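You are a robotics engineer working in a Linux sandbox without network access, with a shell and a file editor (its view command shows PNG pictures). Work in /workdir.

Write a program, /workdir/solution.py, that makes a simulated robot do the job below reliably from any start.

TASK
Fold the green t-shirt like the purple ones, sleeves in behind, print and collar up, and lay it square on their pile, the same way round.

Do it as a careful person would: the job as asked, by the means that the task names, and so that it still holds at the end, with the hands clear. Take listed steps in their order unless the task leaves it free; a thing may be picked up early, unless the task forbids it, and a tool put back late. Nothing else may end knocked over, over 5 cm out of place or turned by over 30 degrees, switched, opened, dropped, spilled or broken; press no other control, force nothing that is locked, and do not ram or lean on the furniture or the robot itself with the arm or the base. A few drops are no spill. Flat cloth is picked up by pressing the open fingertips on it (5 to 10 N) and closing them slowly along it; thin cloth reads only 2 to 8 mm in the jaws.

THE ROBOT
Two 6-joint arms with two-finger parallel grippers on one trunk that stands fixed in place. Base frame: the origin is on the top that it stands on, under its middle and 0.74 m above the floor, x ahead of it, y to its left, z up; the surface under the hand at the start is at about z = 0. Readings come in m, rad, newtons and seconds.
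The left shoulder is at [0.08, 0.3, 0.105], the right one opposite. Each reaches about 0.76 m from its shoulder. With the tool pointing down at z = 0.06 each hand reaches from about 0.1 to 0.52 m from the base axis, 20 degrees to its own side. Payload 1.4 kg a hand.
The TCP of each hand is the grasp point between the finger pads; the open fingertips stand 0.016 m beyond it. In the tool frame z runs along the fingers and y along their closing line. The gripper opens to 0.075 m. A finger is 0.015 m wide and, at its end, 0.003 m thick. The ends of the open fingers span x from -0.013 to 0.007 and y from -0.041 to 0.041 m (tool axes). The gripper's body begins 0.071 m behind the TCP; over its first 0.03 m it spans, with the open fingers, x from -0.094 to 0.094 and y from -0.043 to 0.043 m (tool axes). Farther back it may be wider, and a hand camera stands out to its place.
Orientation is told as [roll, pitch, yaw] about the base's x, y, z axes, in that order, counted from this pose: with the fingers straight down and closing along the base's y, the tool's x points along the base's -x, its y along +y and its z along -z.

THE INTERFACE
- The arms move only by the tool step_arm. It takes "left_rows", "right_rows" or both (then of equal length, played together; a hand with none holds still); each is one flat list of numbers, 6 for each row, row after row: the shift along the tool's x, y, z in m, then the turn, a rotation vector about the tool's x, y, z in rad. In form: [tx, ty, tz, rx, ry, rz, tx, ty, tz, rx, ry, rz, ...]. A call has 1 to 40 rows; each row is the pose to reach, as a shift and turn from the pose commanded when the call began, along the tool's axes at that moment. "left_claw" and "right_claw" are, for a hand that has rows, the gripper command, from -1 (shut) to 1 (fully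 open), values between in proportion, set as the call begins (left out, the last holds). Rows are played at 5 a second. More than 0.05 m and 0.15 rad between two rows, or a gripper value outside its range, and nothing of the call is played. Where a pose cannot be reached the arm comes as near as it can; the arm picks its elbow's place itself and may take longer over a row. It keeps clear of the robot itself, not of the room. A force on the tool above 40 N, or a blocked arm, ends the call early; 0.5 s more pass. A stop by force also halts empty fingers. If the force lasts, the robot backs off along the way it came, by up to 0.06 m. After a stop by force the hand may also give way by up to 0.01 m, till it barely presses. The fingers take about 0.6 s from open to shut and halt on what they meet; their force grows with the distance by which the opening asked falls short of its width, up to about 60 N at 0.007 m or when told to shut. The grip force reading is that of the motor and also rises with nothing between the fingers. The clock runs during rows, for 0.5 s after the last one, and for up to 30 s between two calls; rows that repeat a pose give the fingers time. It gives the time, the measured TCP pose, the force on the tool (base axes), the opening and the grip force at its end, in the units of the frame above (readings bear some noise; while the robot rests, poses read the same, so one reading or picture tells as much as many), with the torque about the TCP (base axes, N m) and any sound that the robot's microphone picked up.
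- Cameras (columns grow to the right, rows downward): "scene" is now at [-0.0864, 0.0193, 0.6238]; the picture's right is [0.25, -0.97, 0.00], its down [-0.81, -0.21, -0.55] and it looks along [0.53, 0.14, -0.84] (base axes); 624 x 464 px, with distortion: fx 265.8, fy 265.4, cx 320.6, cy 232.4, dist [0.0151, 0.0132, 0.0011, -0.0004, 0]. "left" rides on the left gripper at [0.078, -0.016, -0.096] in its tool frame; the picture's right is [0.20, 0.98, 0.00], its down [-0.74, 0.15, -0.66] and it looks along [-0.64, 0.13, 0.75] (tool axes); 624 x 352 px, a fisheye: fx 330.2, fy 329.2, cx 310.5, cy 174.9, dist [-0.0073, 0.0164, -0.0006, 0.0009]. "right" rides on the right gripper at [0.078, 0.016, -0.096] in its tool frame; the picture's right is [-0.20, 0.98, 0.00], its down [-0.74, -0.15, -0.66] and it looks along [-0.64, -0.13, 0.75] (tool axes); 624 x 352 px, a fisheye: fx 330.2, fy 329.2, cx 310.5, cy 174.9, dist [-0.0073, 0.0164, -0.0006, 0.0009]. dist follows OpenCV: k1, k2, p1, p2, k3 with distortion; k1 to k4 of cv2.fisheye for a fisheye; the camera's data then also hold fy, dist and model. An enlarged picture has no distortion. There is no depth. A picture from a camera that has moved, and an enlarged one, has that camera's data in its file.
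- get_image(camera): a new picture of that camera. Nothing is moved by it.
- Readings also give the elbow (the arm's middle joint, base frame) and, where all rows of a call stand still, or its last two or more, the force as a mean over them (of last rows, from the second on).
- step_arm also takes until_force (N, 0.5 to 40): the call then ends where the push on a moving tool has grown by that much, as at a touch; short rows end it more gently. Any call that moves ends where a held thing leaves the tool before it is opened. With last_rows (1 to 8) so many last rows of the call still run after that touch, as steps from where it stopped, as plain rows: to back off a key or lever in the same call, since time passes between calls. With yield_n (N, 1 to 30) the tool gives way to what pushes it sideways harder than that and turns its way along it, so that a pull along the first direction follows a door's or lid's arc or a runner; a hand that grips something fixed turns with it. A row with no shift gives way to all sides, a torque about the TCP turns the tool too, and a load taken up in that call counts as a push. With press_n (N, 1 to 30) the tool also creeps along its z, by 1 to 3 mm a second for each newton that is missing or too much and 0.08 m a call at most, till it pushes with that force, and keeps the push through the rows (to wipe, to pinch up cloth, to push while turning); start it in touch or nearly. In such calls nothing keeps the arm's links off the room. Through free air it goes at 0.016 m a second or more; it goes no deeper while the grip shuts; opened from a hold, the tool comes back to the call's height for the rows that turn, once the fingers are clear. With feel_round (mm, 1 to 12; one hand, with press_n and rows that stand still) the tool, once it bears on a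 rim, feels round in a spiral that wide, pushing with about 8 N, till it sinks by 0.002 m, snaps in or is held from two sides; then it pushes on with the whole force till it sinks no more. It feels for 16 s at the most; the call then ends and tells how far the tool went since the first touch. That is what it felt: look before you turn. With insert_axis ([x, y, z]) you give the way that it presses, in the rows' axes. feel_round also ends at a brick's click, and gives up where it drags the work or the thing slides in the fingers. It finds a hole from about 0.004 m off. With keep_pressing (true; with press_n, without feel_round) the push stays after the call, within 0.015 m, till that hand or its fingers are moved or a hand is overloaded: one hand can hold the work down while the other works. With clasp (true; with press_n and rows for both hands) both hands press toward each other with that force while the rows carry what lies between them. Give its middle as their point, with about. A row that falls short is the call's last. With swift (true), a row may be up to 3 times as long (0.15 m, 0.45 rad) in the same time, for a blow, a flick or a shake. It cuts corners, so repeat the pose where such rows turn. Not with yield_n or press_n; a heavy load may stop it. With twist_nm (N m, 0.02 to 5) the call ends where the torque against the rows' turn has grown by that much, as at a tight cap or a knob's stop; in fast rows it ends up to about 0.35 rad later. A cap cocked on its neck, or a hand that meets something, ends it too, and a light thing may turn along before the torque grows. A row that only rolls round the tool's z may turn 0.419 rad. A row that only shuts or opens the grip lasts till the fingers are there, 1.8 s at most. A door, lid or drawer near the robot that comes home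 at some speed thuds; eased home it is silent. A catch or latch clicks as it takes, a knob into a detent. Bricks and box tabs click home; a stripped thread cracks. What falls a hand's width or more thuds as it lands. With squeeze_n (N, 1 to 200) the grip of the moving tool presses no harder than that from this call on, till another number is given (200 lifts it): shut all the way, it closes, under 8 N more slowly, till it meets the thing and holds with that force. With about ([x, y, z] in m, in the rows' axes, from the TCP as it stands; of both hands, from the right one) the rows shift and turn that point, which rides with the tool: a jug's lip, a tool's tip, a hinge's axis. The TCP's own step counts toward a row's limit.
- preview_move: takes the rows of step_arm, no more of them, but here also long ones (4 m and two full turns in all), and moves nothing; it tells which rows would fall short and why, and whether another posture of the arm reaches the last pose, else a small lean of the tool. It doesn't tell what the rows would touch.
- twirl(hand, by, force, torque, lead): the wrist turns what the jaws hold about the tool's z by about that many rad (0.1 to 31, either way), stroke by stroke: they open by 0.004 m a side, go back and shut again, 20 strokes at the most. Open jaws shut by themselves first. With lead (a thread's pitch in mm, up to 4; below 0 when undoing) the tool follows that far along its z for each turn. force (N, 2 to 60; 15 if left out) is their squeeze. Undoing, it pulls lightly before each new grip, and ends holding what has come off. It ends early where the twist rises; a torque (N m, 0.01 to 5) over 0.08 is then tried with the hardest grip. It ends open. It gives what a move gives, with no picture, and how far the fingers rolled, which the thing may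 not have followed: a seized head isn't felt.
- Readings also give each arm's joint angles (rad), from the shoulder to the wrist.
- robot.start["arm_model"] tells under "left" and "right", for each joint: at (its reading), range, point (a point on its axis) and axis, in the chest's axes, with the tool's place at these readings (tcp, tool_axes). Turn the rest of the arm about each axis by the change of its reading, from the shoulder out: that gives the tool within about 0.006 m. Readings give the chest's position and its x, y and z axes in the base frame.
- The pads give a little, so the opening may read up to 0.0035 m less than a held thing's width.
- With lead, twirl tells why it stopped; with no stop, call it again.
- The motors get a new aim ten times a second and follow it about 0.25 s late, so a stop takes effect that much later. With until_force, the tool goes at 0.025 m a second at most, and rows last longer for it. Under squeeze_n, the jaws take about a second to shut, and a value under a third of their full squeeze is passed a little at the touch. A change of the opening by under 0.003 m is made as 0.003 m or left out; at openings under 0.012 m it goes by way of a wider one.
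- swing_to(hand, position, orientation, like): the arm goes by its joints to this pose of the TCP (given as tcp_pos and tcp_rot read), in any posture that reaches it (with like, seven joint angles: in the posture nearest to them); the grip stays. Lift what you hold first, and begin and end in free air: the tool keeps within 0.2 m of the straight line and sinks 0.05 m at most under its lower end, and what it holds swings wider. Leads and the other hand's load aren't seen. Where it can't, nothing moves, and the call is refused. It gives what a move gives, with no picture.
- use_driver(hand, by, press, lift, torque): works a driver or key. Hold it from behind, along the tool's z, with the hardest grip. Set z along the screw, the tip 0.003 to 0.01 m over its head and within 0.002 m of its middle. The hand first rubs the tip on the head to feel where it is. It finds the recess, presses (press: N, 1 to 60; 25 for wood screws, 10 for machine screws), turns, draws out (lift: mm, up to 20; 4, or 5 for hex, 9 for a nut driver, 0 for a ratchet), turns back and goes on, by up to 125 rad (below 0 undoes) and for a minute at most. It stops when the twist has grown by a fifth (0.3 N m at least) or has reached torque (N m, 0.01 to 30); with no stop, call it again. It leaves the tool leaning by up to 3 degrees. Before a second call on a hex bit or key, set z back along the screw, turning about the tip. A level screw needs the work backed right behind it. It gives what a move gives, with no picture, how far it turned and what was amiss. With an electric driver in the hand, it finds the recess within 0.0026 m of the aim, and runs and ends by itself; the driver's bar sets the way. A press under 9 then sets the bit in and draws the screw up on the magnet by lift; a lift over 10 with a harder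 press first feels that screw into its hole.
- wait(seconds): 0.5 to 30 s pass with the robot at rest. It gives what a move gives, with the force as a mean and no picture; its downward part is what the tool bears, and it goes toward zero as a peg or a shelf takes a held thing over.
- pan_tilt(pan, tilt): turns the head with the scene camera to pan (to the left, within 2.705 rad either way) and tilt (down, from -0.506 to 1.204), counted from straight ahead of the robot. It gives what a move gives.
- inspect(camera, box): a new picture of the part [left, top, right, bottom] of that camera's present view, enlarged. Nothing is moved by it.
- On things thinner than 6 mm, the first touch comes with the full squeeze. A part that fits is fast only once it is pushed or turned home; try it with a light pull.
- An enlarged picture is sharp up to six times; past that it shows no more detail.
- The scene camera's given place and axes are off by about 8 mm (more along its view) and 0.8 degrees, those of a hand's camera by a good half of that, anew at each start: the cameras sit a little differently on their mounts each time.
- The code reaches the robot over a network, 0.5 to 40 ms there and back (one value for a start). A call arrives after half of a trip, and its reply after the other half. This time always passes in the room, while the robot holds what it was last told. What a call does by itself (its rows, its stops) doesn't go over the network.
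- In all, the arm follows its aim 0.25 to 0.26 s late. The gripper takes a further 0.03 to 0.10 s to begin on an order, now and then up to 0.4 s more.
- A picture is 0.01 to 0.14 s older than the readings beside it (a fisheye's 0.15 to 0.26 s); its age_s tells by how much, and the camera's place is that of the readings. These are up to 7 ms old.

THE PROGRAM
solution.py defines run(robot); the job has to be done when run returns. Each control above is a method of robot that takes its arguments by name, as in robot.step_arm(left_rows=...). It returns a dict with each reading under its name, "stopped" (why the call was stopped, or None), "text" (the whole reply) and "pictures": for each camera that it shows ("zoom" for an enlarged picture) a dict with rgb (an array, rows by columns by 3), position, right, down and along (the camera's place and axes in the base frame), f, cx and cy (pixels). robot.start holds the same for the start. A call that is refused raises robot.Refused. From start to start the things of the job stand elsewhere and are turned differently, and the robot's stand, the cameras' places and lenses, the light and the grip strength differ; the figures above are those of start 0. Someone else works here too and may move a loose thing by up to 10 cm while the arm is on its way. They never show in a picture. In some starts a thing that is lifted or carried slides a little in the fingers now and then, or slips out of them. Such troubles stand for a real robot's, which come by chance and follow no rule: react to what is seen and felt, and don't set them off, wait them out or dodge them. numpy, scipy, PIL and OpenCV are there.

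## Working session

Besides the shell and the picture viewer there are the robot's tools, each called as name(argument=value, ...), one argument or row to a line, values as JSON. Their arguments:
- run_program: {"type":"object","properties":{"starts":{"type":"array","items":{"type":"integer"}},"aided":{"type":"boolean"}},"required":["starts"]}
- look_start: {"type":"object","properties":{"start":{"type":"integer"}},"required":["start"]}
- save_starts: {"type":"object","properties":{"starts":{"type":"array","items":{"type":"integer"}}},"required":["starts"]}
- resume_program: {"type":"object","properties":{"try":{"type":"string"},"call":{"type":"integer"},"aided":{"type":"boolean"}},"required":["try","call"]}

Start 0 reads:
clock: 0.0
left_tcp_pos: [0.3996, 0.2922, 0.1152]
left_tcp_rot: [-0.019, -0.004, 0.011]
left_ft_force: [0.2, -0.4, 0.2]
left_wrist_torque: [-0.04, -0.02, 0.01]
left_finger_gap: 0.0749
left_finger_force: 0.0
left_joint angles: [0.01, 0.433, 0.0, 1.335, 1.37, 1.552, 0.021]
left_elbow: [0.1911, 0.2988, 0.345]
right_tcp_pos: [0.3993, -0.2922, 0.1224]
right_tcp_rot: [0.016, 0.009, -0.004]
right_ft_force: [-0.4, 0.4, -0.2]
right_wrist_torque: [0.02, -0.02, 0.0]
right_finger_gap: 0.0749
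right_finger_force: 0.1
right_joint angles: [0.012, 0.445, 0.0, 1.292, 1.414, 1.555, 0.016]
right_elbow: [0.194, -0.298, 0.3429]
chest position: [-0.0, -0.0001, 0.1048]
chest axes: [[1.0, 0.0, 0.0], [0.0, 1.0, 0.0], [0.0, 0.0, 1.0]]
head pan, tilt: [0.257, 0.988]
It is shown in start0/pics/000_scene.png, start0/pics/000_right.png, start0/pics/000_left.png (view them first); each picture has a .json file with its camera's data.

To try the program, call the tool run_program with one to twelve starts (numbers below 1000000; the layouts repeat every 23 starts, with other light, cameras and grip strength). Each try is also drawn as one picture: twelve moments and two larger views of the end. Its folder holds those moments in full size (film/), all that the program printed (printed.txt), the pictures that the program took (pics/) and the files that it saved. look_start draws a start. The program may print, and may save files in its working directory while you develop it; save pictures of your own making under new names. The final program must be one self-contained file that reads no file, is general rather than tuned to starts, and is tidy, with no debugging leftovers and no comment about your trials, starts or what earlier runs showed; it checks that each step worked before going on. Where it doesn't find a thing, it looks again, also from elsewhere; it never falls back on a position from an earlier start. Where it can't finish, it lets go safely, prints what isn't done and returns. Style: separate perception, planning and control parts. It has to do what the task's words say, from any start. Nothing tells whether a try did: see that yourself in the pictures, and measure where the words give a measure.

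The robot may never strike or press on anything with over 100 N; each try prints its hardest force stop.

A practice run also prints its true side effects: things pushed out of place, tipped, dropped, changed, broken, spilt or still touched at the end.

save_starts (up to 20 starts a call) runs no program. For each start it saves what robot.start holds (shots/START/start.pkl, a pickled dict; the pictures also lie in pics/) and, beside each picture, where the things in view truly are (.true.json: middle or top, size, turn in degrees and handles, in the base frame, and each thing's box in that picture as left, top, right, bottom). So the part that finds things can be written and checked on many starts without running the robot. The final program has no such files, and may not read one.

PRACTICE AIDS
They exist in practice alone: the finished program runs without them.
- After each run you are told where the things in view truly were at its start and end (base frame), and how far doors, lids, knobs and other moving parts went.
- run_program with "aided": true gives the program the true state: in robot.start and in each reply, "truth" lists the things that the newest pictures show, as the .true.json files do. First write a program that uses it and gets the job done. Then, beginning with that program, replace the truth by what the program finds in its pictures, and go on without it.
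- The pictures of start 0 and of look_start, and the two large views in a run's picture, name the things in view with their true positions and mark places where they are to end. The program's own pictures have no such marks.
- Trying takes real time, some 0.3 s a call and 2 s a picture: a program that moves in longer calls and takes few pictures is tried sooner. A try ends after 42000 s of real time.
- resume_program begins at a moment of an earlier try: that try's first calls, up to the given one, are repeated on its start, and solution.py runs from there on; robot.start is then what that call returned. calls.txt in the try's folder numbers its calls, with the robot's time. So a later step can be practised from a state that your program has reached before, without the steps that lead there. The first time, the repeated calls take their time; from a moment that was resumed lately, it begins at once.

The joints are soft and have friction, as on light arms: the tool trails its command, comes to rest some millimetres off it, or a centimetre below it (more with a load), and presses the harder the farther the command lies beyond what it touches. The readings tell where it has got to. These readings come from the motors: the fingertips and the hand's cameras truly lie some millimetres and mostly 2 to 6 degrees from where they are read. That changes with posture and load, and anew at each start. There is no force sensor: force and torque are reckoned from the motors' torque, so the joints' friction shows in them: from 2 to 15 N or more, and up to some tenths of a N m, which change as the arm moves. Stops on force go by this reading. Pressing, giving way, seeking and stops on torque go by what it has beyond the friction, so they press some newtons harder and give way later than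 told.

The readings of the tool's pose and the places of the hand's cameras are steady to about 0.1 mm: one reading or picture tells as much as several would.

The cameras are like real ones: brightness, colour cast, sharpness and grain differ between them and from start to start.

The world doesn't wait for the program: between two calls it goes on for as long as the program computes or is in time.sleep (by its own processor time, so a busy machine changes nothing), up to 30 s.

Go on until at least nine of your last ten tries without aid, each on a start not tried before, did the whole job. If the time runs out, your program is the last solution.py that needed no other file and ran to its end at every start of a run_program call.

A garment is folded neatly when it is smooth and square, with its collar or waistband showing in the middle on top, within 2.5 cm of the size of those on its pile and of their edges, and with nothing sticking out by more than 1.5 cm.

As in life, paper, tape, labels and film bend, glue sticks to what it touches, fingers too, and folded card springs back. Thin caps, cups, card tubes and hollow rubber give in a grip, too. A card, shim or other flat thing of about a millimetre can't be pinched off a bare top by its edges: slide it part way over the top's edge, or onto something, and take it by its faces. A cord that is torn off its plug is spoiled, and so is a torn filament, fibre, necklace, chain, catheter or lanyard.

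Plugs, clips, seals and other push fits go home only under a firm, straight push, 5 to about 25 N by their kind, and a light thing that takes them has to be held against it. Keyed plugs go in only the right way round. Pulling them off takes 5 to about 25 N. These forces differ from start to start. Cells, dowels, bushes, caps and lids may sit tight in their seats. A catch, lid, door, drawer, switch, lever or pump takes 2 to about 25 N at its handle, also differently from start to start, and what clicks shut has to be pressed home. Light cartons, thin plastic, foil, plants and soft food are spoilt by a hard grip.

```bash
cd /workdir; ls -laR . | head -50; cat start0/pics/*.json; nproc; free -g; python3 -V; pip list 2>/dev/null
```

```text
.:
total 16
drwxr-xr-x  4 agent agent 4096 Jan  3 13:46 .
drwxr-xr-x 22 root  root  4096 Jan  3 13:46 ..
drwxr-xr-x  2 agent agent 4096 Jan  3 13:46 pics
drwxr-xr-x  3 agent agent 4096 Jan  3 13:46 start0

./pics:
total 8
drwxr-xr-x 2 agent agent 4096 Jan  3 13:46 .
drwxr-xr-x 4 agent agent 4096 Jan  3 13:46 ..

./start0:
total 12
drwxr-xr-x 3 agent agent 4096 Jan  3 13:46 .
drwxr-xr-x 4 agent agent 4096 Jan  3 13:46 ..
drwxr-xr-x 2 agent agent 4096 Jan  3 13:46 pics

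./start0/pics:
total 928
drwxr-xr-x 2 agent agent   4096 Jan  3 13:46 .
drwxr-xr-x 3 agent agent   4096 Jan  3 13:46 ..
-rw-r--r-- 1 agent agent    276 Jan  1  1970 000_left.json
-rw-r--r-- 1 agent agent 265442 Jan  1  1970 000_left.png
-rw-r--r-- 1 agent agent    274 Jan  1  1970 000_right.json
-rw-r--r-- 1 agent agent 239042 Jan  1  1970 000_right.png
-rw-r--r-- 1 agent agent    277 Jan  1  1970 000_scene.json
-rw-r--r-- 1 agent agent 420852 Jan  1  1970 000_scene.png
{"position": [0.3222, 0.2762, 0.2114], "right": [-0.2133, 0.9768, -0.0194], "down": [0.7339, 0.1734, 0.6567], "along": [0.6448, 0.1258, -0.7539], "f": 330.2, "cx": 310.5, "cy": 174.9, "fy": 329.2, "dist": [-0.0073, 0.0164, -0.0006, 0.0009], "model": "fisheye", "age_s": 0.256}{"position": [0.3222, -0.277, 0.2199], "right": [0.2066, 0.9783, 0.0152], "down": [0.7433, -0.167, 0.6478], "along": [0.6363, -0.1225, -0.7617], "f": 330.2, "cx": 310.5, "cy": 174.9, "fy": 329.2, "dist": [-0.0073, 0.0164, -0.0006, 0.0009], "model": "fisheye", "age_s": 0.23}{"position": [-0.0864, 0.0193, 0.6238], "right": [0.2537, -0.9673, 0.0], "down": [-0.8078, -0.2119, -0.5501], "along": [0.5321, 0.1396, -0.8351], "f": 265.8, "cx": 320.6, "cy": 232.4, "fy": 265.4, "dist": [0.0151, 0.0132, 0.0011, -0.0004, 0], "model": "radial", "age_s": 0.021}2
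               total        used        free      shared  buff/cache   available
Mem:               3           0           3           0           0           3
Swap:              0           0           0
Python 3.13.15
```

View /workdir/start0/pics/000_scene.png

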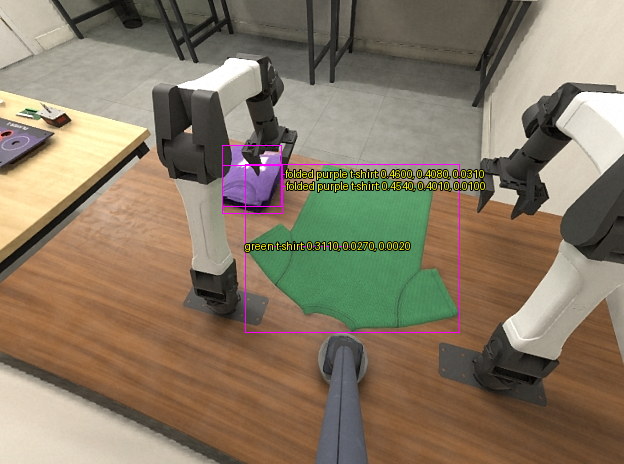

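View /workdir/start0/pics/000_left.png

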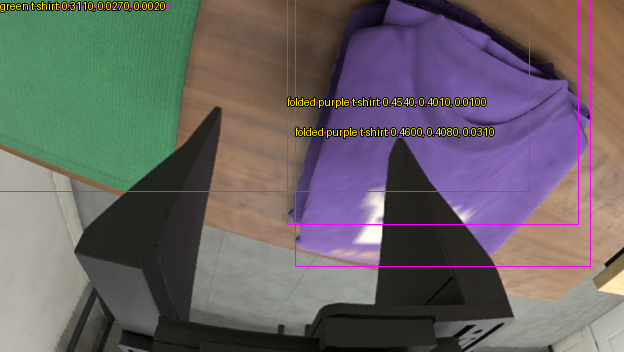

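View /workdir/start0/pics/000_right.png

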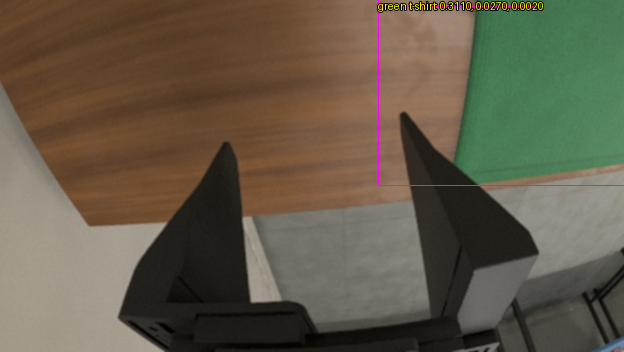

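save_starts(
  starts=[0,1,2,3,4,5,6,7,8,9,10,11,12,13,14,15,16,17,18,19],
)

```text
shots/0: start.pkl, pics/000_scene.true.json, pics/000_right.true.json, pics/000_left.true.json
shots/1: start.pkl, pics/000_scene.true.json, pics/000_right.true.json, pics/000_left.true.json
shots/2: start.pkl, pics/000_scene.true.json, pics/000_right.true.json, pics/000_left.true.json
shots/3: start.pkl, pics/000_scene.true.json, pics/000_right.true.json, pics/000_left.true.json
shots/4: start.pkl, pics/000_scene.true.json, pics/000_right.true.json, pics/000_left.true.json
shots/5: start.pkl, pics/000_scene.true.json, pics/000_right.true.json, pics/000_left.true.json
shots/6: start.pkl, pics/000_scene.true.json, pics/000_right.true.json, pics/000_left.true.json
shots/7: start.pkl, pics/000_scene.true.json, pics/000_right.true.json, pics/000_left.true.json
shots/8: start.pkl, pics/000_scene.true.json, pics/000_right.true.json, pics/000_left.true.json
shots/9: start.pkl, pics/000_scene.true.json, pics/000_right.true.json, pics/000_left.true.json
shots/10: start.pkl, pics/000_scene.true.json, pics/000_right.true.json, pics/000_left.true.json
shots/11: start.pkl, pics/000_scene.true.json, pics/000_right.true.json, pics/000_left.true.json
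shots/12: start.pkl, pics/000_scene.true.json, pics/000_right.true.json, pics/000_left.true.json
shots/13: start.pkl, pics/000_scene.true.json, pics/000_right.true.json, pics/000_left.true.json
shots/14: start.pkl, pics/000_scene.true.json, pics/000_right.true.json, pics/000_left.true.json
shots/15: start.pkl, pics/000_scene.true.json, pics/000_right.true.json, pics/000_left.true.json
shots/16: start.pkl, pics/000_scene.true.json, pics/000_right.true.json, pics/000_left.true.json
shots/17: start.pkl, pics/000_scene.true.json, pics/000_right.true.json, pics/000_left.true.json
shots/18: start.pkl, pics/000_scene.true.json, pics/000_right.true.json, pics/000_left.true.json
shots/19: start.pkl, pics/000_scene.true.json, pics/000_right.true.json, pics/000_left.true.json
```

look_start(
  start=1,
)

```text
clock: 0.0
left_tcp_pos: [0.3994, 0.2928, 0.1144]
left_tcp_rot: [-0.017, -0.002, 0.007]
left_ft_force: [-0.2, -0.4, -0.5]
left_wrist_torque: [-0.02, -0.02, 0.01]
left_finger_gap: 0.075
left_finger_force: 0.0
left_joint angles: [0.01, 0.433, 0.0, 1.337, 1.368, 1.553, 0.017]
left_elbow: [0.191, 0.299, 0.3448]
right_tcp_pos: [0.3998, -0.2921, 0.1214]
right_tcp_rot: [0.023, 0.007, -0.01]
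right_ft_force: [-0.8, 0.3, -1.2]
right_wrist_torque: [0.0, -0.03, 0.01]
right_finger_gap: 0.075
right_finger_force: 0.0
right_joint angles: [0.009, 0.447, 0.0, 1.292, 1.41, 1.548, 0.019]
right_elbow: [0.194, -0.2992, 0.3431]
chest position: [0.0001, -0.0001, 0.105]
chest axes: [[1.0, 0.0, 0.0], [0.0, 1.0, 0.0], [0.0, 0.0, 1.0]]
head pan, tilt: [-0.012, 0.976]
pictures: runs/002_start1/pics/000_scene.png, runs/002_start1/pics/000_right.png, runs/002_start1/pics/000_left.png
```

```bash
cd /workdir; cat shots/0/pics/000_scene.true.json; echo; cat shots/1/pics/000_scene.true.json; echo; python3 -c "
import pickle, pprint
s=pickle.load(open('shots/0/start.pkl','rb'))
for k,v in s.items():
    if k=='pictures':
        for c,p in v.items(): print(c,{a:(b if a!='rgb' else b.shape) for a,b in p.items()})
    else: print(k); pprint.pprint(v)
"
python3 -c "
import cv2, numpy as np
ims=[cv2.imread(f'shots/{i}/pics/000_scene.png') for i in range(20)]
for k in range(0,20,6):
    g=ims[k:k+6]
    while len(g)<6: g.append(np.zeros_like(ims[0]))
    cv2.imwrite(f'pics/m{k}.png',np.vstack([np.hstack(g[:3]),np.hstack(g[3:])]))
print(cv2.__version__, np.__version__)
import scipy; print(scipy.__version__)
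try:
    import mujoco; print(mujoco.__version__)
except Exception as e: print(e)
try:
    import matplotlib; print(matplotlib.__version__)
except Exception as e: print(e)
"
```

```text
{"time_s": 0.0, "things": [{"name": "green t-shirt", "centre": [0.311, 0.027, 0.002], "corners": [[0.554, -0.178, 0.003], [0.586, 0.185, 0.002], [0.209, 0.311, 0.003], [0.16, -0.235, 0.003]], "top_z": 0.007, "own_corners": [[0.586, 0.185, 0.002], [0.554, -0.178, 0.003], [0.16, -0.235, 0.003], [0.209, 0.311, 0.003]], "lies_open": 1.0, "neck": [0.088, 0.047, 0.002], "box": [245, 164, 459, 332]}, {"name": "folded purple t-shirt", "centre": [0.46, 0.408, 0.031], "size": [0.215, 0.244, 0.021], "yaw": 89.0, "tilt": 0, "foot_top_z": [0.021, 0.041], "box": [222, 145, 281, 206]}, {"name": "folded purple t-shirt", "centre": [0.454, 0.401, 0.01], "size": [0.215, 0.244, 0.021], "yaw": 87.0, "tilt": 0, "foot_top_z": [0.0, 0.021], "box": [222, 165, 282, 213]}]}
{"time_s": 0.0, "things": [{"name": "green t-shirt", "centre": [0.33, 0.027, 0.002], "corners": [[0.591, -0.153, 0.003], [0.588, 0.212, 0.002], [0.201, 0.301, 0.003], [0.205, -0.248, 0.003]], "top_z": 0.007, "own_corners": [[0.588, 0.212, 0.002], [0.591, -0.153, 0.003], [0.205, -0.248, 0.003], [0.201, 0.301, 0.003]], "lies_open": 1.0, "neck": [0.106, 0.025, 0.002], "box": [198, 171, 418, 324]}, {"name": "folded purple t-shirt", "centre": [0.408, 0.405, 0.031], "size": [0.215, 0.244, 0.021], "yaw": 99.0, "tilt": 0, "foot_top_z": [0.021, 0.041], "box": [151, 179, 214, 245]}, {"name": "folded purple t-shirt", "centre": [0.403, 0.398, 0.01], "size": [0.215, 0.244, 0.021], "yaw": 96.0, "tilt": 0, "foot_top_z": [0.0, 0.021], "box": [160, 185, 219, 250]}]}
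stopped
None
text
('clock: 0.0\n'
 'left_tcp_pos: [0.3996, 0.2922, 0.1152]\n'
 'left_tcp_rot: [-0.019, -0.004, 0.011]\n'
 'left_ft_force: [0.2, -0.4, 0.2]\n'
 'left_wrist_torque: [-0.04, -0.02, 0.01]\n'
 'left_finger_gap: 0.0749\n'
 'left_finger_force: 0.0\n'
 'left_joint angles: [0.01, 0.433, 0.0, 1.335, 1.37, 1.552, 0.021]\n'
 'left_elbow: [0.1911, 0.2988, 0.345]\n'
 'right_tcp_pos: [0.3993, -0.2922, 0.1224]\n'
 'right_tcp_rot: [0.016, 0.009, -0.004]\n'
 'right_ft_force: [-0.4, 0.4, -0.2]\n'
 'right_wrist_torque: [0.02, -0.02, 0.0]\n'
 'right_finger_gap: 0.0749\n'
 'right_finger_force: 0.1\n'
 'right_joint angles: [0.012, 0.445, 0.0, 1.292, 1.414, 1.555, 0.016]\n'
 'right_elbow: [0.194, -0.298, 0.3429]\n'
 'chest position: [-0.0, -0.0001, 0.1048]\n'
 'chest axes: [[1.0, 0.0, 0.0], [0.0, 1.0, 0.0], [0.0, 0.0, 1.0]]\n'
 'head pan, tilt: [0.257, 0.988]')
clock
0.0
left_tcp_pos
[0.3996, 0.2922, 0.1152]
left_tcp_rot
[-0.019, -0.004, 0.011]
left_ft_force
[0.2, -0.4, 0.2]
left_wrist_torque
[-0.04, -0.02, 0.01]
left_finger_gap
0.0749
left_finger_force
0.0
left_joint angles
[0.01, 0.433, 0.0, 1.335, 1.37, 1.552, 0.021]
left_elbow
[0.1911, 0.2988, 0.345]
right_tcp_pos
[0.3993, -0.2922, 0.1224]
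right_tcp_rot
[0.016, 0.009, -0.004]
right_ft_force
[-0.4, 0.4, -0.2]
right_wrist_torque
[0.02, -0.02, 0.0]
right_finger_gap
0.0749
right_finger_force
0.1
right_joint angles
[0.012, 0.445, 0.0, 1.292, 1.414, 1.555, 0.016]
right_elbow
[0.194, -0.298, 0.3429]
chest position
[-0.0, -0.0001, 0.1048]
chest axes
[[1.0, 0.0, 0.0], [0.0, 1.0, 0.0], [0.0, 0.0, 1.0]]
head pan, tilt
[0.257, 0.988]
scene {'position': array([-0.0864,  0.0193,  0.6238]), 'right': array([ 0.2537, -0.9673,  0.    ]), 'down': array([-0.8078, -0.2119, -0.5501]), 'along': array([ 0.5321,  0.1396, -0.8351]), 'f': 265.8, 'cx': 320.6, 'cy': 232.4, 'fy': 265.4, 'dist': array([ 0.0151,  0.0132,  0.0011, -0.0004,  0.    ]), 'model': 'radial', 'age_s': 0.021, 'rgb': (464, 624, 3)}
right {'position': array([ 0.3222, -0.277 ,  0.2199]), 'right': array([0.2066, 0.9783, 0.0152]), 'down': array([ 0.7433, -0.167 ,  0.6478]), 'along': array([ 0.6363, -0.1225, -0.7617]), 'f': 330.2, 'cx': 310.5, 'cy': 174.9, 'fy': 329.2, 'dist': array([-0.0073,  0.0164, -0.0006,  0.0009]), 'model': 'fisheye', 'age_s': 0.23, 'rgb': (352, 624, 3)}
left {'position': array([0.3222, 0.2762, 0.2114]), 'right': array([-0.2133,  0.9768, -0.0194]), 'down': array([0.7339, 0.1734, 0.6567]), 'along': array([ 0.6448,  0.1258, -0.7539]), 'f': 330.2, 'cx': 310.5, 'cy': 174.9, 'fy': 329.2, 'dist': array([-0.0073,  0.0164, -0.0006,  0.0009]), 'model': 'fisheye', 'age_s': 0.256, 'rgb': (352, 624, 3)}
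arm_model
{'left': {'at': [0.00995, 0.43214, 0.0, 1.3357, 1.36921, 1.55125, 0.02094],
          'axis': [[0.0, 0.0, -1.0],
                   [0.01, 1.0, 0.0],
                   [0.0, 0.0, 0.0],
                   [0.01, 1.0, 0.0],
                   [0.01, 1.0, 0.0],
                   [0.9999, -0.01, 0.0046],
                   [-0.0044, 0.0197, 0.9998]],
          'point': [[0.06, 0.3, -0.0409],
                    [0.08, 0.2998, 0.0],
                    [0.08, 0.2998, 0.0],
                    [0.1906, 0.2987, 0.2398],
                    [0.4425, 0.2961, 0.2507],
                    [0.4824, 0.2958, 0.1768],
                    [0.443, 0.2955, 0.1414]],
          'range': [[-2.58309, 3.01942],
                    [-1.53589, 2.05949],
                    [0.0, 0.0],
                    [0.03491, 3.05433],
                    [-1.53589, 1.53589],
                    [0.03491, 3.10669],
                    [-2.05949, 2.05949]],
          'slides': [False, False, False, False, False, False, False],
          'tcp': [0.3996, 0.2924, 0.0102],
          'tool_axes': [[-0.9999, -0.0109, -0.0042],
                        [-0.0108, 0.9997, -0.0197],
                        [0.0044, -0.0197, -0.9998]]},
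 'right': {'at': [0.01292, 0.44506, 0.0, 1.29085, 1.41337, 1.55422, 0.01606],
           'axis': [[0.0, 0.0, 1.0],
                    [-0.0129, 0.9999, 0.0],
                    [0.0, 0.0, 0.0],
                    [-0.0129, 0.9999, 0.0],
                    [-0.0129, 0.9999, 0.0],
                    [-0.9999, -0.0129, 0.0077],
                    [-0.0079, 0.0164, -0.9998]],
           'point': [[0.06, -0.3, -0.0409],
                     [0.08, -0.2997, 0.0],
                     [0.08, -0.2997, 0.0],
                     [0.1936, -0.2983, 0.2383],
                     [0.4451, -0.295, 0.2573],
                     [0.4841, -0.2945, 0.183],
                     [0.4443, -0.2945, 0.148]],
           'range': [[-2.58309, 3.01942],
                     [-1.53589, 2.05949],
                     [0.0, 0.0],
                     [0.03491, 3.05433],
                     [-1.53589, 1.53589],
                     [0.03491, 3.10669],
                     [-2.05949, 2.05949]],
           'slides': [False, False, False, False, False, False, False],
           'tcp': [0.3993, -0.2922, 0.0173],
           'tool_axes': [[-1.0, 0.0032, 0.0079],
                         [0.0034, 0.9999, 0.0164],
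                         [-0.0079, 0.0164, -0.9998]]}}
4.12.0 2.3.5
1.16.1
3.10.0
No module named 'matplotlib'
```

View /workdir/pics/m0.png

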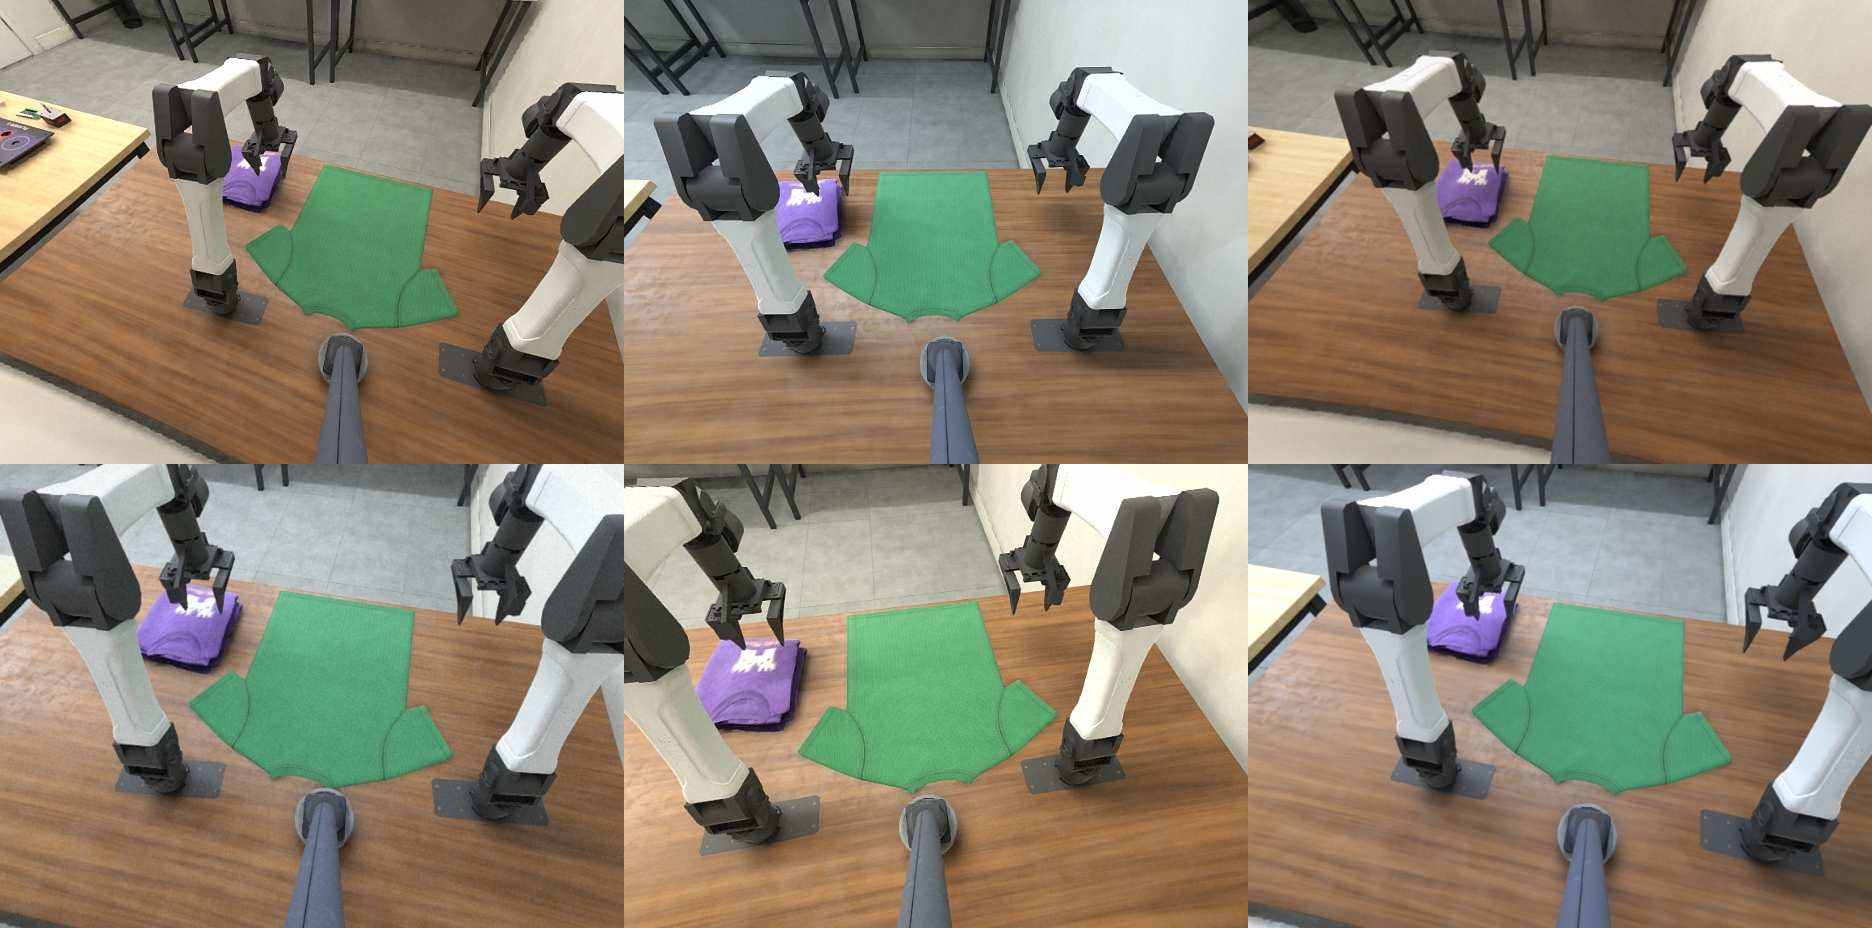

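save_starts(
  starts=[20,21,22],
)

```text
shots/20: start.pkl, pics/000_scene.true.json, pics/000_right.true.json, pics/000_left.true.json
shots/21: start.pkl, pics/000_scene.true.json, pics/000_right.true.json, pics/000_left.true.json
shots/22: start.pkl, pics/000_scene.true.json, pics/000_right.true.json, pics/000_left.true.json
```

```bash
cd /workdir; python3 -c "
import json, pickle, numpy as np
for i in range(23):
    t=json.load(open(f'shots/{i}/pics/000_scene.true.json'))['things']
    s=pickle.load(open(f'shots/{i}/start.pkl','rb'))
    g=t[0]
    c=np.array(g['own_corners']); 
    hem=(c[0]+c[1])/2; n=np.array(g['neck'])
    print(i,'neck',g['neck'][:2],'hem',hem[:2].round(3),'L %.3f W %.3f span %.3f ang %.1f'%(np.linalg.norm(hem-n),np.linalg.norm(c[0]-c[1]),np.linalg.norm(c[2]-c[3]),np.degrees(np.arctan2(*(hem-n)[1::-1]))),[(x['centre'],x['size'],x['yaw']) for x in t[1:]], s['head pan, tilt'], s['pictures']['scene']['f'])
"
```

```text
0 neck [0.088, 0.047] hem [0.57  0.004] L 0.484 W 0.364 span 0.548 ang -5.2 [([0.46, 0.408, 0.031], [0.215, 0.244, 0.021], 89.0), ([0.454, 0.401, 0.01], [0.215, 0.244, 0.021], 87.0)] [0.257, 0.988] 265.8
1 neck [0.106, 0.025] hem [0.589 0.03 ] L 0.484 W 0.365 span 0.549 ang 0.5 [([0.408, 0.405, 0.031], [0.215, 0.244, 0.021], 99.0), ([0.403, 0.398, 0.01], [0.215, 0.244, 0.021], 96.0)] [-0.012, 0.976] 263.3
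2 neck [0.093, -0.005] hem [ 0.576 -0.041] L 0.484 W 0.364 span 0.549 ang -4.3 [([0.393, 0.363, 0.031], [0.215, 0.244, 0.021], 89.0), ([0.387, 0.357, 0.01], [0.215, 0.244, 0.021], 86.0)] [0.077, 1.042] 242.5
3 neck [0.077, 0.047] hem [ 0.556 -0.02 ] L 0.484 W 0.364 span 0.549 ang -7.9 [([0.432, 0.361, 0.031], [0.215, 0.244, 0.021], 83.0), ([0.425, 0.356, 0.01], [0.215, 0.244, 0.021], 80.0)] [0.084, 1.061] 317.2
4 neck [0.081, -0.033] hem [ 0.565 -0.037] L 0.484 W 0.364 span 0.549 ang -0.5 [([0.379, 0.356, 0.031], [0.215, 0.244, 0.021], 83.0), ([0.372, 0.35, 0.01], [0.215, 0.244, 0.021], 80.0)] [-0.173, 1.045] 301.8
5 neck [0.101, 0.018] hem [0.584 0.016] L 0.484 W 0.365 span 0.549 ang -0.2 [([0.461, 0.394, 0.031], [0.215, 0.244, 0.021], 88.0), ([0.455, 0.388, 0.01], [0.215, 0.244, 0.021], 86.0)] [0.22, 1.021] 314.6
6 neck [0.084, 0.036] hem [ 0.564 -0.028] L 0.484 W 0.365 span 0.550 ang -7.6 [([0.489, 0.35, 0.031], [0.215, 0.244, 0.021], 86.0), ([0.483, 0.344, 0.01], [0.215, 0.244, 0.021], 84.0)] [0.138, 1.007] 316.9
7 neck [0.081, 0.028] hem [0.564 0.005] L 0.484 W 0.364 span 0.550 ang -2.7 [([0.362, 0.417, 0.031], [0.215, 0.244, 0.021], 87.0), ([0.356, 0.411, 0.01], [0.215, 0.244, 0.021], 84.0)] [0.145, 1.011] 295.4
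8 neck [0.092, 0.043] hem [ 0.573 -0.003] L 0.483 W 0.365 span 0.548 ang -5.4 [([0.396, 0.414, 0.031], [0.215, 0.244, 0.021], 90.0), ([0.391, 0.408, 0.01], [0.215, 0.244, 0.021], 87.0)] [0.07, 1.04] 310.8
9 neck [0.094, 0.024] hem [ 0.576 -0.002] L 0.483 W 0.364 span 0.549 ang -3.1 [([0.444, 0.38, 0.031], [0.215, 0.244, 0.021], 89.0), ([0.439, 0.374, 0.01], [0.215, 0.244, 0.021], 87.0)] [0.016, 1.068] 233.1
10 neck [0.144, -0.384] hem [ 0.613 -0.265] L 0.484 W 0.365 span 0.549 ang 14.2 [([0.367, 0.058, 0.031], [0.215, 0.244, 0.021], 113.0), ([0.364, 0.05, 0.01], [0.215, 0.244, 0.021], 110.0)] [-0.426, 1.049] 297.7
11 neck [0.102, -0.05] hem [ 0.584 -0.017] L 0.484 W 0.365 span 0.549 ang 3.9 [([0.433, 0.299, 0.031], [0.215, 0.244, 0.021], 100.0), ([0.428, 0.291, 0.01], [0.215, 0.244, 0.021], 97.0)] [0.129, 1.058] 266.4
12 neck [0.087, -0.013] hem [0.57  0.004] L 0.484 W 0.365 span 0.549 ang 2.0 [([0.402, 0.392, 0.031], [0.215, 0.244, 0.021], 112.0), ([0.399, 0.384, 0.01], [0.215, 0.244, 0.021], 109.0)] [-0.223, 1.056] 263.9
13 neck [0.084, 0.043] hem [0.568 0.016] L 0.484 W 0.366 span 0.549 ang -3.3 [([0.431, 0.39, 0.031], [0.215, 0.244, 0.021], 88.0), ([0.425, 0.384, 0.01], [0.215, 0.244, 0.021], 86.0)] [0.36, 0.998] 250.1
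14 neck [0.075, -0.033] hem [ 0.558 -0.019] L 0.484 W 0.365 span 0.549 ang 1.7 [([0.387, 0.357, 0.031], [0.215, 0.244, 0.021], 102.0), ([0.383, 0.35, 0.01], [0.215, 0.244, 0.021], 99.0)] [-0.073, 1.056] 306.7
15 neck [0.094, 0.059] hem [0.576 0.022] L 0.483 W 0.365 span 0.550 ang -4.4 [([0.465, 0.418, 0.031], [0.215, 0.244, 0.021], 78.0), ([0.458, 0.413, 0.01], [0.215, 0.244, 0.021], 75.0)] [0.183, 0.993] 288.6
16 neck [0.094, 0.014] hem [ 0.576 -0.011] L 0.483 W 0.364 span 0.549 ang -3.0 [([0.467, 0.372, 0.031], [0.215, 0.244, 0.021], 82.0), ([0.46, 0.367, 0.01], [0.215, 0.244, 0.021], 80.0)] [0.112, 1.042] 327.2
17 neck [0.093, -0.028] hem [0.575 0.018] L 0.484 W 0.365 span 0.549 ang 5.4 [([0.415, 0.347, 0.031], [0.215, 0.244, 0.021], 90.0), ([0.409, 0.341, 0.01], [0.215, 0.244, 0.021], 87.0)] [-0.237, 1.089] 261.5
18 neck [0.087, 0.073] hem [0.568 0.022] L 0.484 W 0.365 span 0.549 ang -6.0 [([0.392, 0.434, 0.031], [0.215, 0.244, 0.021], 90.0), ([0.387, 0.427, 0.01], [0.215, 0.244, 0.021], 88.0)] [0.257, 1.119] 287.3
19 neck [0.088, -0.01] hem [ 0.571 -0.037] L 0.484 W 0.366 span 0.549 ang -3.1 [([0.456, 0.347, 0.031], [0.215, 0.244, 0.021], 79.0), ([0.45, 0.342, 0.01], [0.215, 0.244, 0.021], 76.0)] [-0.215, 1.054] 243.8
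20 neck [0.088, 0.063] hem [0.568 0.003] L 0.483 W 0.365 span 0.548 ang -7.1 [([0.431, 0.41, 0.031], [0.215, 0.244, 0.021], 80.0), ([0.424, 0.405, 0.01], [0.215, 0.244, 0.021], 77.0)] [0.033, 1.009] 241.9
21 neck [0.078, -0.027] hem [ 0.562 -0.023] L 0.484 W 0.365 span 0.549 ang 0.4 [([0.416, 0.365, 0.031], [0.215, 0.244, 0.021], 85.0), ([0.409, 0.36, 0.01], [0.215, 0.244, 0.021], 82.0)] [-0.079, 0.979] 268.2
22 neck [0.099, 0.03] hem [0.582 0.046] L 0.483 W 0.365 span 0.549 ang 2.0 [([0.407, 0.423, 0.031], [0.215, 0.244, 0.021], 93.0), ([0.402, 0.417, 0.01], [0.215, 0.244, 0.021], 91.0)] [0.22, 0.918] 247.1
```

View /workdir/pics/m6.png

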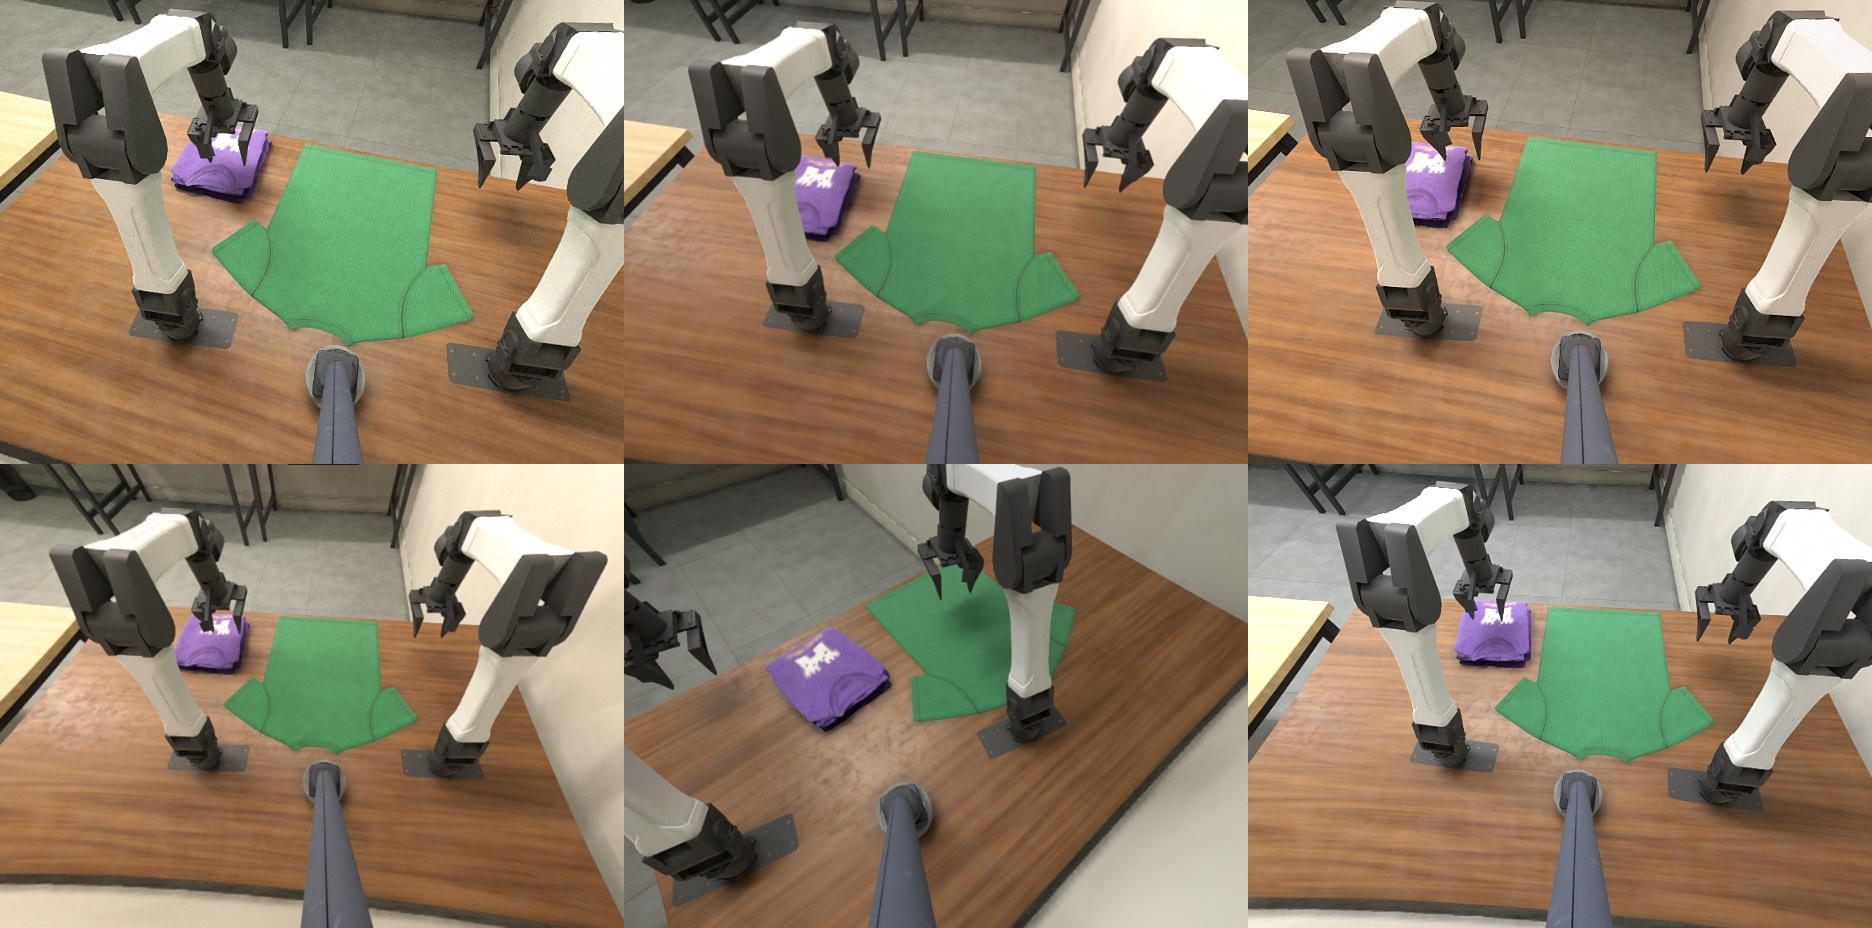

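```bash
cd /workdir; cat > solution.py <<'EOF'
import time, numpy as np
def run(robot):
    print(robot.start.get('truth'))
    t=time.time()
    rows=[]
    for i in range(1,6): rows+= [0.02*i,0,-0.03*i,0,0,0]
    r=robot.step_arm(left_rows=rows,right_rows=rows)
    print(time.time()-t); print(r['text']); print({k:(v if k not in('pictures','text') else None) for k,v in r.items()}); print(r['pictures'].keys())
    rows=[]
    for i in range(1,6): rows+= [0.0,-0.04*i,0,0,0,0]
    r=robot.step_arm(left_rows=rows)
    print(r['text'])
    r=robot.pan_tilt(pan=0.6,tilt=0.85)
    print(r['text'])
    r=robot.get_image(camera='scene'); print(r['text'])
    r=robot.inspect(camera='scene',box=[230,150,400,290]); print(r['text']); print({k:v for k,v in r['pictures']['zoom'].items() if k!='rgb'}, r['pictures']['zoom']['rgb'].shape)
    r=robot.preview_move(left_rows=[-0.3,0,0.2,0,0,0]); print(r)
    r=robot.pan_tilt(pan=0.0,tilt=1.0)
    r=robot.inspect(camera='scene',box=[150,120,480,370]); print(r['text'])
    print(time.time()-t)
EOF
```

```text
(no output)
```

run_program(
  starts=[0],
  aided=true,
)

```text
start 0: the program ran to its end; ended at 5 s after 8 calls; force stops 0; side effects: none; picture: runs/004_start0/film.png
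truly, at the start (base frame, m): green t-shirt middle [0.311, 0.027, 0.002], its own corners (two of the hem, then the upper outer ends) [[0.586, 0.185, 0.002], [0.554, -0.178, 0.003], [0.16, -0.235, 0.003], [0.209, 0.311, 0.003]], the middle of its top edge [0.088, 0.047, 0.002], 100% lying open; folded purple t-shirt middle [0.46, 0.408, 0.031], turned 89.0 degrees; folded purple t-shirt middle [0.454, 0.401, 0.01], turned 87.0 degrees
truly, at the end (base frame, m): green t-shirt middle [0.311, 0.027, 0.002], its own corners (two of the hem, then the upper outer ends) [[0.586, 0.185, 0.002], [0.554, -0.178, 0.003], [0.16, -0.235, 0.003], [0.209, 0.311, 0.003]], the middle of its top edge [0.088, 0.047, 0.002], 100% lying open; folded purple t-shirt middle [0.46, 0.408, 0.031], turned 89.0 degrees; folded purple t-shirt middle [0.454, 0.401, 0.01], turned 87.0 degrees
nger_gap: 0.0749
right_finger_force: 0.1
right_joint angles: [0.012, 0.372, 0.0, 1.279, 1.517, 1.553, 0.016]
right_elbow: [0.1761, -0.298, 0.351]
left joints allow a turn about the tool's z of: [2.443, -1.745]
chest position: [-0.0, -0.0001, 0.1048]
chest axes: [[1.0, 0.0, 0.0], [0.0, 1.0, 0.0], [0.0, 0.0, 1.0]]
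head pan, tilt: [0.257, 0.988]
clock: 3.4
left_tcp_pos: [0.3625, 0.2149, 0.1649]
left_tcp_rot: [-0.026, -0.014, -0.004]
left_ft_force: [-7.0, 1.9, -4.7]
left_wrist_torque: [-0.1, -0.1, -0.12]
left_finger_gap: 0.0749
left_finger_force: 0.0
left_joint angles: [0.23, 0.328, 0.0, 1.281, 1.513, 1.548, 0.227]
left_elbow: [0.1619, 0.2761, 0.3549]
right_tcp_pos: [0.3742, -0.2924, 0.1522]
right_tcp_rot: [0.016, 0.028, -0.003]
right_ft_force: [-2.3, 0.4, -4.2]
right_wrist_torque: [-0.01, -0.14, -0.02]
right_finger_gap: 0.0749
right_finger_force: 0.0
right_joint angles: [0.012, 0.372, 0.0, 1.279, 1.517, 1.553, 0.016]
right_elbow: [0.1761, -0.298, 0.351]
chest position: [-0.0, -0.0001, 0.1048]
chest axes: [[1.0, 0.0, 0.0], [0.0, 1.0, 0.0], [0.0, 0.0, 1.0]]
head pan, tilt: [0.599, 0.85]
taken
3.27 times; it has an f, cx and cy of its own
{'position': array([-0.0897,  0.048 ,  0.6351]), 'right': array([ 0.5642, -0.8256,  0.    ]), 'down': array([-0.6198, -0.4236, -0.6606]), 'along': array([ 0.5454,  0.3727, -0.7507]), 'f': 869.4, 'cx': 330.0, 'cy': 269.8, 'age_s': 0.022} (458, 624, 3)
{'stopped': None, 'text': 'left hand would fall short: row 1 (row 1: joint 4 at its end (1 is at the shoulder); short by 0.222 m and 0.0 rad; no clear posture reaches the last pose from here)', 'left hand would fall short': 'row 1 (row 1: joint 4 at its end (1 is at the shoulder); short by 0.222 m and 0.0 rad; no clear posture reaches the last pose from here)', 'truth': [{'name': 'green t-shirt', 'centre': [0.311, 0.027, 0.002], 'corners': [[0.554, -0.178, 0.003], [0.586, 0.185, 0.002], [0.209, 0.311, 0.003], [0.16, -0.235, 0.003]], 'top_z': 0.007, 'own_corners': [[0.586, 0.185, 0.002], [0.554, -0.178, 0.003], [0.16, -0.235, 0.003], [0.209, 0.311, 0.003]], 'lies_open': 1.0, 'neck': [0.088, 0.047, 0.002]},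 {'name': 'folded purple t-shirt', 'centre': [0.46, 0.408, 0.031], 'size': [0.215, 0.244, 0.021], 'yaw': 89.0, 'tilt': 0, 'foot_top_z': [0.021, 0.041]}, {'name': 'folded purple t-shirt', 'centre': [0.454, 0.401, 0.01], 'size': [0.215, 0.244, 0.021], 'yaw': 87.0, 'tilt': 0, 'foot_top_z': [0.0, 0.021]}], 'pictures': {}}
1.84 times; it has an f, cx and cy of its own
4.986183166503906
```

```bash
cd /workdir/runs/004_start0; ls -R . | head -60; cat calls.txt; head -c 4500 printed.txt
```

```text
.:
calls.txt
film
film.png
pics
printed.txt
solution.py

./film:
00_0s.png
01_0s.png
02_0s.png
03_3s.png
04_3s.png
05_3s.png
06_3s.png
07_3s.png
08_3s.png
09_5s.png
10_5s.png
11_5s.png

./pics:
000_left.json
000_left.png
000_right.json
000_right.png
000_scene.json
000_scene.png
004_scene.json
004_scene.png
005_zoom.json
005_zoom.png
008_zoom.json
008_zoom.png
1 1.0 s step_arm
2 2.1 s step_arm
3 3.4 s pan_tilt
4 3.4 s get_image
5 3.4 s inspect
6 3.5 s preview_move
7 4.9 s pan_tilt
8 4.9 s inspect
[{'name': 'green t-shirt', 'centre': [0.311, 0.027, 0.002], 'corners': [[0.554, -0.178, 0.003], [0.586, 0.185, 0.002], [0.209, 0.311, 0.003], [0.16, -0.235, 0.003]], 'top_z': 0.007, 'own_corners': [[0.586, 0.185, 0.002], [0.554, -0.178, 0.003], [0.16, -0.235, 0.003], [0.209, 0.311, 0.003]], 'lies_open': 1.0, 'neck': [0.088, 0.047, 0.002]}, {'name': 'folded purple t-shirt', 'centre': [0.46, 0.408, 0.031], 'size': [0.215, 0.244, 0.021], 'yaw': 89.0, 'tilt': 0, 'foot_top_z': [0.021, 0.041]}, {'name': 'folded purple t-shirt', 'centre': [0.454, 0.401, 0.01], 'size': [0.215, 0.244, 0.021], 'yaw': 87.0, 'tilt': 0, 'foot_top_z': [0.0, 0.021]}]
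0.6983435153961182
clock: 1.0
left_tcp_pos: [0.3681, 0.2925, 0.1586]
left_tcp_rot: [-0.019, -0.002, 0.011]
left_ft_force: [-2.0, -1.1, -4.2]
left_wrist_torque: [0.02, -0.19, 0.03]
left_finger_gap: 0.0749
left_finger_force: 0.1
left_joint angles: [0.01, 0.323, 0.0, 1.316, 1.503, 1.552, 0.021]
left_elbow: [0.1639, 0.2991, 0.3552]
left hand out of reach, approached as far as the arm can: row 2 (row 2: joint 4 at its end (1 is at the shoulder); short by 0.008 m and 0.0 rad)
right_tcp_pos: [0.375, -0.2924, 0.1521]
right_tcp_rot: [0.017, 0.023, -0.004]
right_ft_force: [-0.2, 0.4, -4.5]
right_wrist_torque: [0.02, -0.14, -0.01]
right_finger_gap: 0.0749
right_finger_force: 0.1
right_joint angles: [0.014, 0.372, 0.0, 1.279, 1.513, 1.553, 0.016]
right_elbow: [0.1761, -0.298, 0.351]
right hand out of reach, approached as far as the arm can: row 2 (row 2: joint 4 at its end (1 is at the shoulder); short by 0.023 m and 0.0 rad)
left joints allow a turn about the tool's z of: [2.094, -2.094]
right joints allow a turn about the tool's z of: [2.094, -2.094]
chest position: [-0.0, -0.0001, 0.1048]
chest axes: [[1.0, 0.0, 0.0], [0.0, 1.0, 0.0], [0.0, 0.0, 1.0]]
head pan, tilt: [0.257, 0.988]
{'stopped': None, 'text': None, 'clock': 1.0, 'left_tcp_pos': [0.3681, 0.2925, 0.1586], 'left_tcp_rot': [-0.019, -0.002, 0.011], 'left_ft_force': [-2.0, -1.1, -4.2], 'left_wrist_torque': [0.02, -0.19, 0.03], 'left_finger_gap': 0.0749, 'left_finger_force': 0.1, 'left_joint angles': [0.01, 0.323, 0.0, 1.316, 1.503, 1.552, 0.021], 'left_elbow': [0.1639, 0.2991, 0.3552], 'left hand out of reach, approached as far as the arm can': 'row 2 (row 2: joint 4 at its end (1 is at the shoulder); short by 0.008 m and 0.0 rad)', 'right_tcp_pos': [0.375, -0.2924, 0.1521], 'right_tcp_rot': [0.017, 0.023, -0.004], 'right_ft_force':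 [-0.2, 0.4, -4.5], 'right_wrist_torque': [0.02, -0.14, -0.01], 'right_finger_gap': 0.0749, 'right_finger_force': 0.1, 'right_joint angles': [0.014, 0.372, 0.0, 1.279, 1.513, 1.553, 0.016], 'right_elbow': [0.1761, -0.298, 0.351], 'right hand out of reach, approached as far as the arm can': 'row 2 (row 2: joint 4 at its end (1 is at the shoulder); short by 0.023 m and 0.0 rad)', "left joints allow a turn about the tool's z of": [2.094, -2.094], "right joints allow a turn about the tool's z of": [2.094, -2.094], 'chest position': [-0.0, -0.0001, 0.1048], 'chest axes': [[1.0, 0.0, 0.0], [0.0, 1.0, 0.0], [0.0, 0.0, 1.0]], 'head pan, tilt': [0.257, 0.988], 'truth': [{'name': 'green t-shirt', 'centre': [0.311, 0.027, 0.002], 'corners': [[0.554, -0.178, 0.003], [0.586, 0.185, 0.002], [0.209, 0.311, 0.003], [0.16, -0.235, 0.003]], 'top_z': 0.007, 'own_corners': [[0.586, 0.185, 0.002], [0.554, -0.178, 0.003], [0.16, -0.235, 0.003], [0.209, 0.311, 0.003]], 'lies_open': 1.0, 'neck': [0.088, 0.047, 0.002]}, {'name': 'folded purple t-shirt', 'centre': [0.46, 0.408, 0.031], 'size': [0.215, 0.244, 0.021], 'yaw': 89.0, 'tilt': 0, 'foot_top_z': [0.021, 0.041]}, {'name': 'folded purple t-shirt', 'centre': [0.454, 0.401, 0.01], 'size': [0.215, 0.244, 0.021], 'yaw': 87.0, 'tilt': 0, 'foot_top_z': [0.0, 0.021]}], 'pictures': None}
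dict_keys([])
clock: 2.1
left_tcp_pos: [0.3625, 0.2151, 0.1649]
left_tcp_rot: [-0.026, -0.014, -0.009]
left_ft_force: [-6.8, 1.6, -6.1]
left_wrist_torque: [-0.08, -0.12, -0.09]
left_finger_gap: 0.0749
left_finger_force: 0.2
left_joint angles: [0.23, 0.328, 0.0, 1.281, 1.513, 1.548, 0.222]
left_elbow: [0.1619, 0.2761, 0.3549]
left hand out of reach, approached as far as the arm can: row 3 (row 3: joint 4 at its end (1 is at the shoulder); short by 0.041 m and 0.0 rad)
right_tcp_pos: [0.3742, -0.2924, 0.1522]
right_tcp_rot: [0.016, 0.028, -0.003]
right_ft_force: [-1.8, 0.2, -5.4]
right_wrist_torque: [0.0, -0.16, -0.01]
right_finger_gap: 0.0749
right_finger_force: 0.1
right_joint angles: [0.012, 0.372, 0.
```

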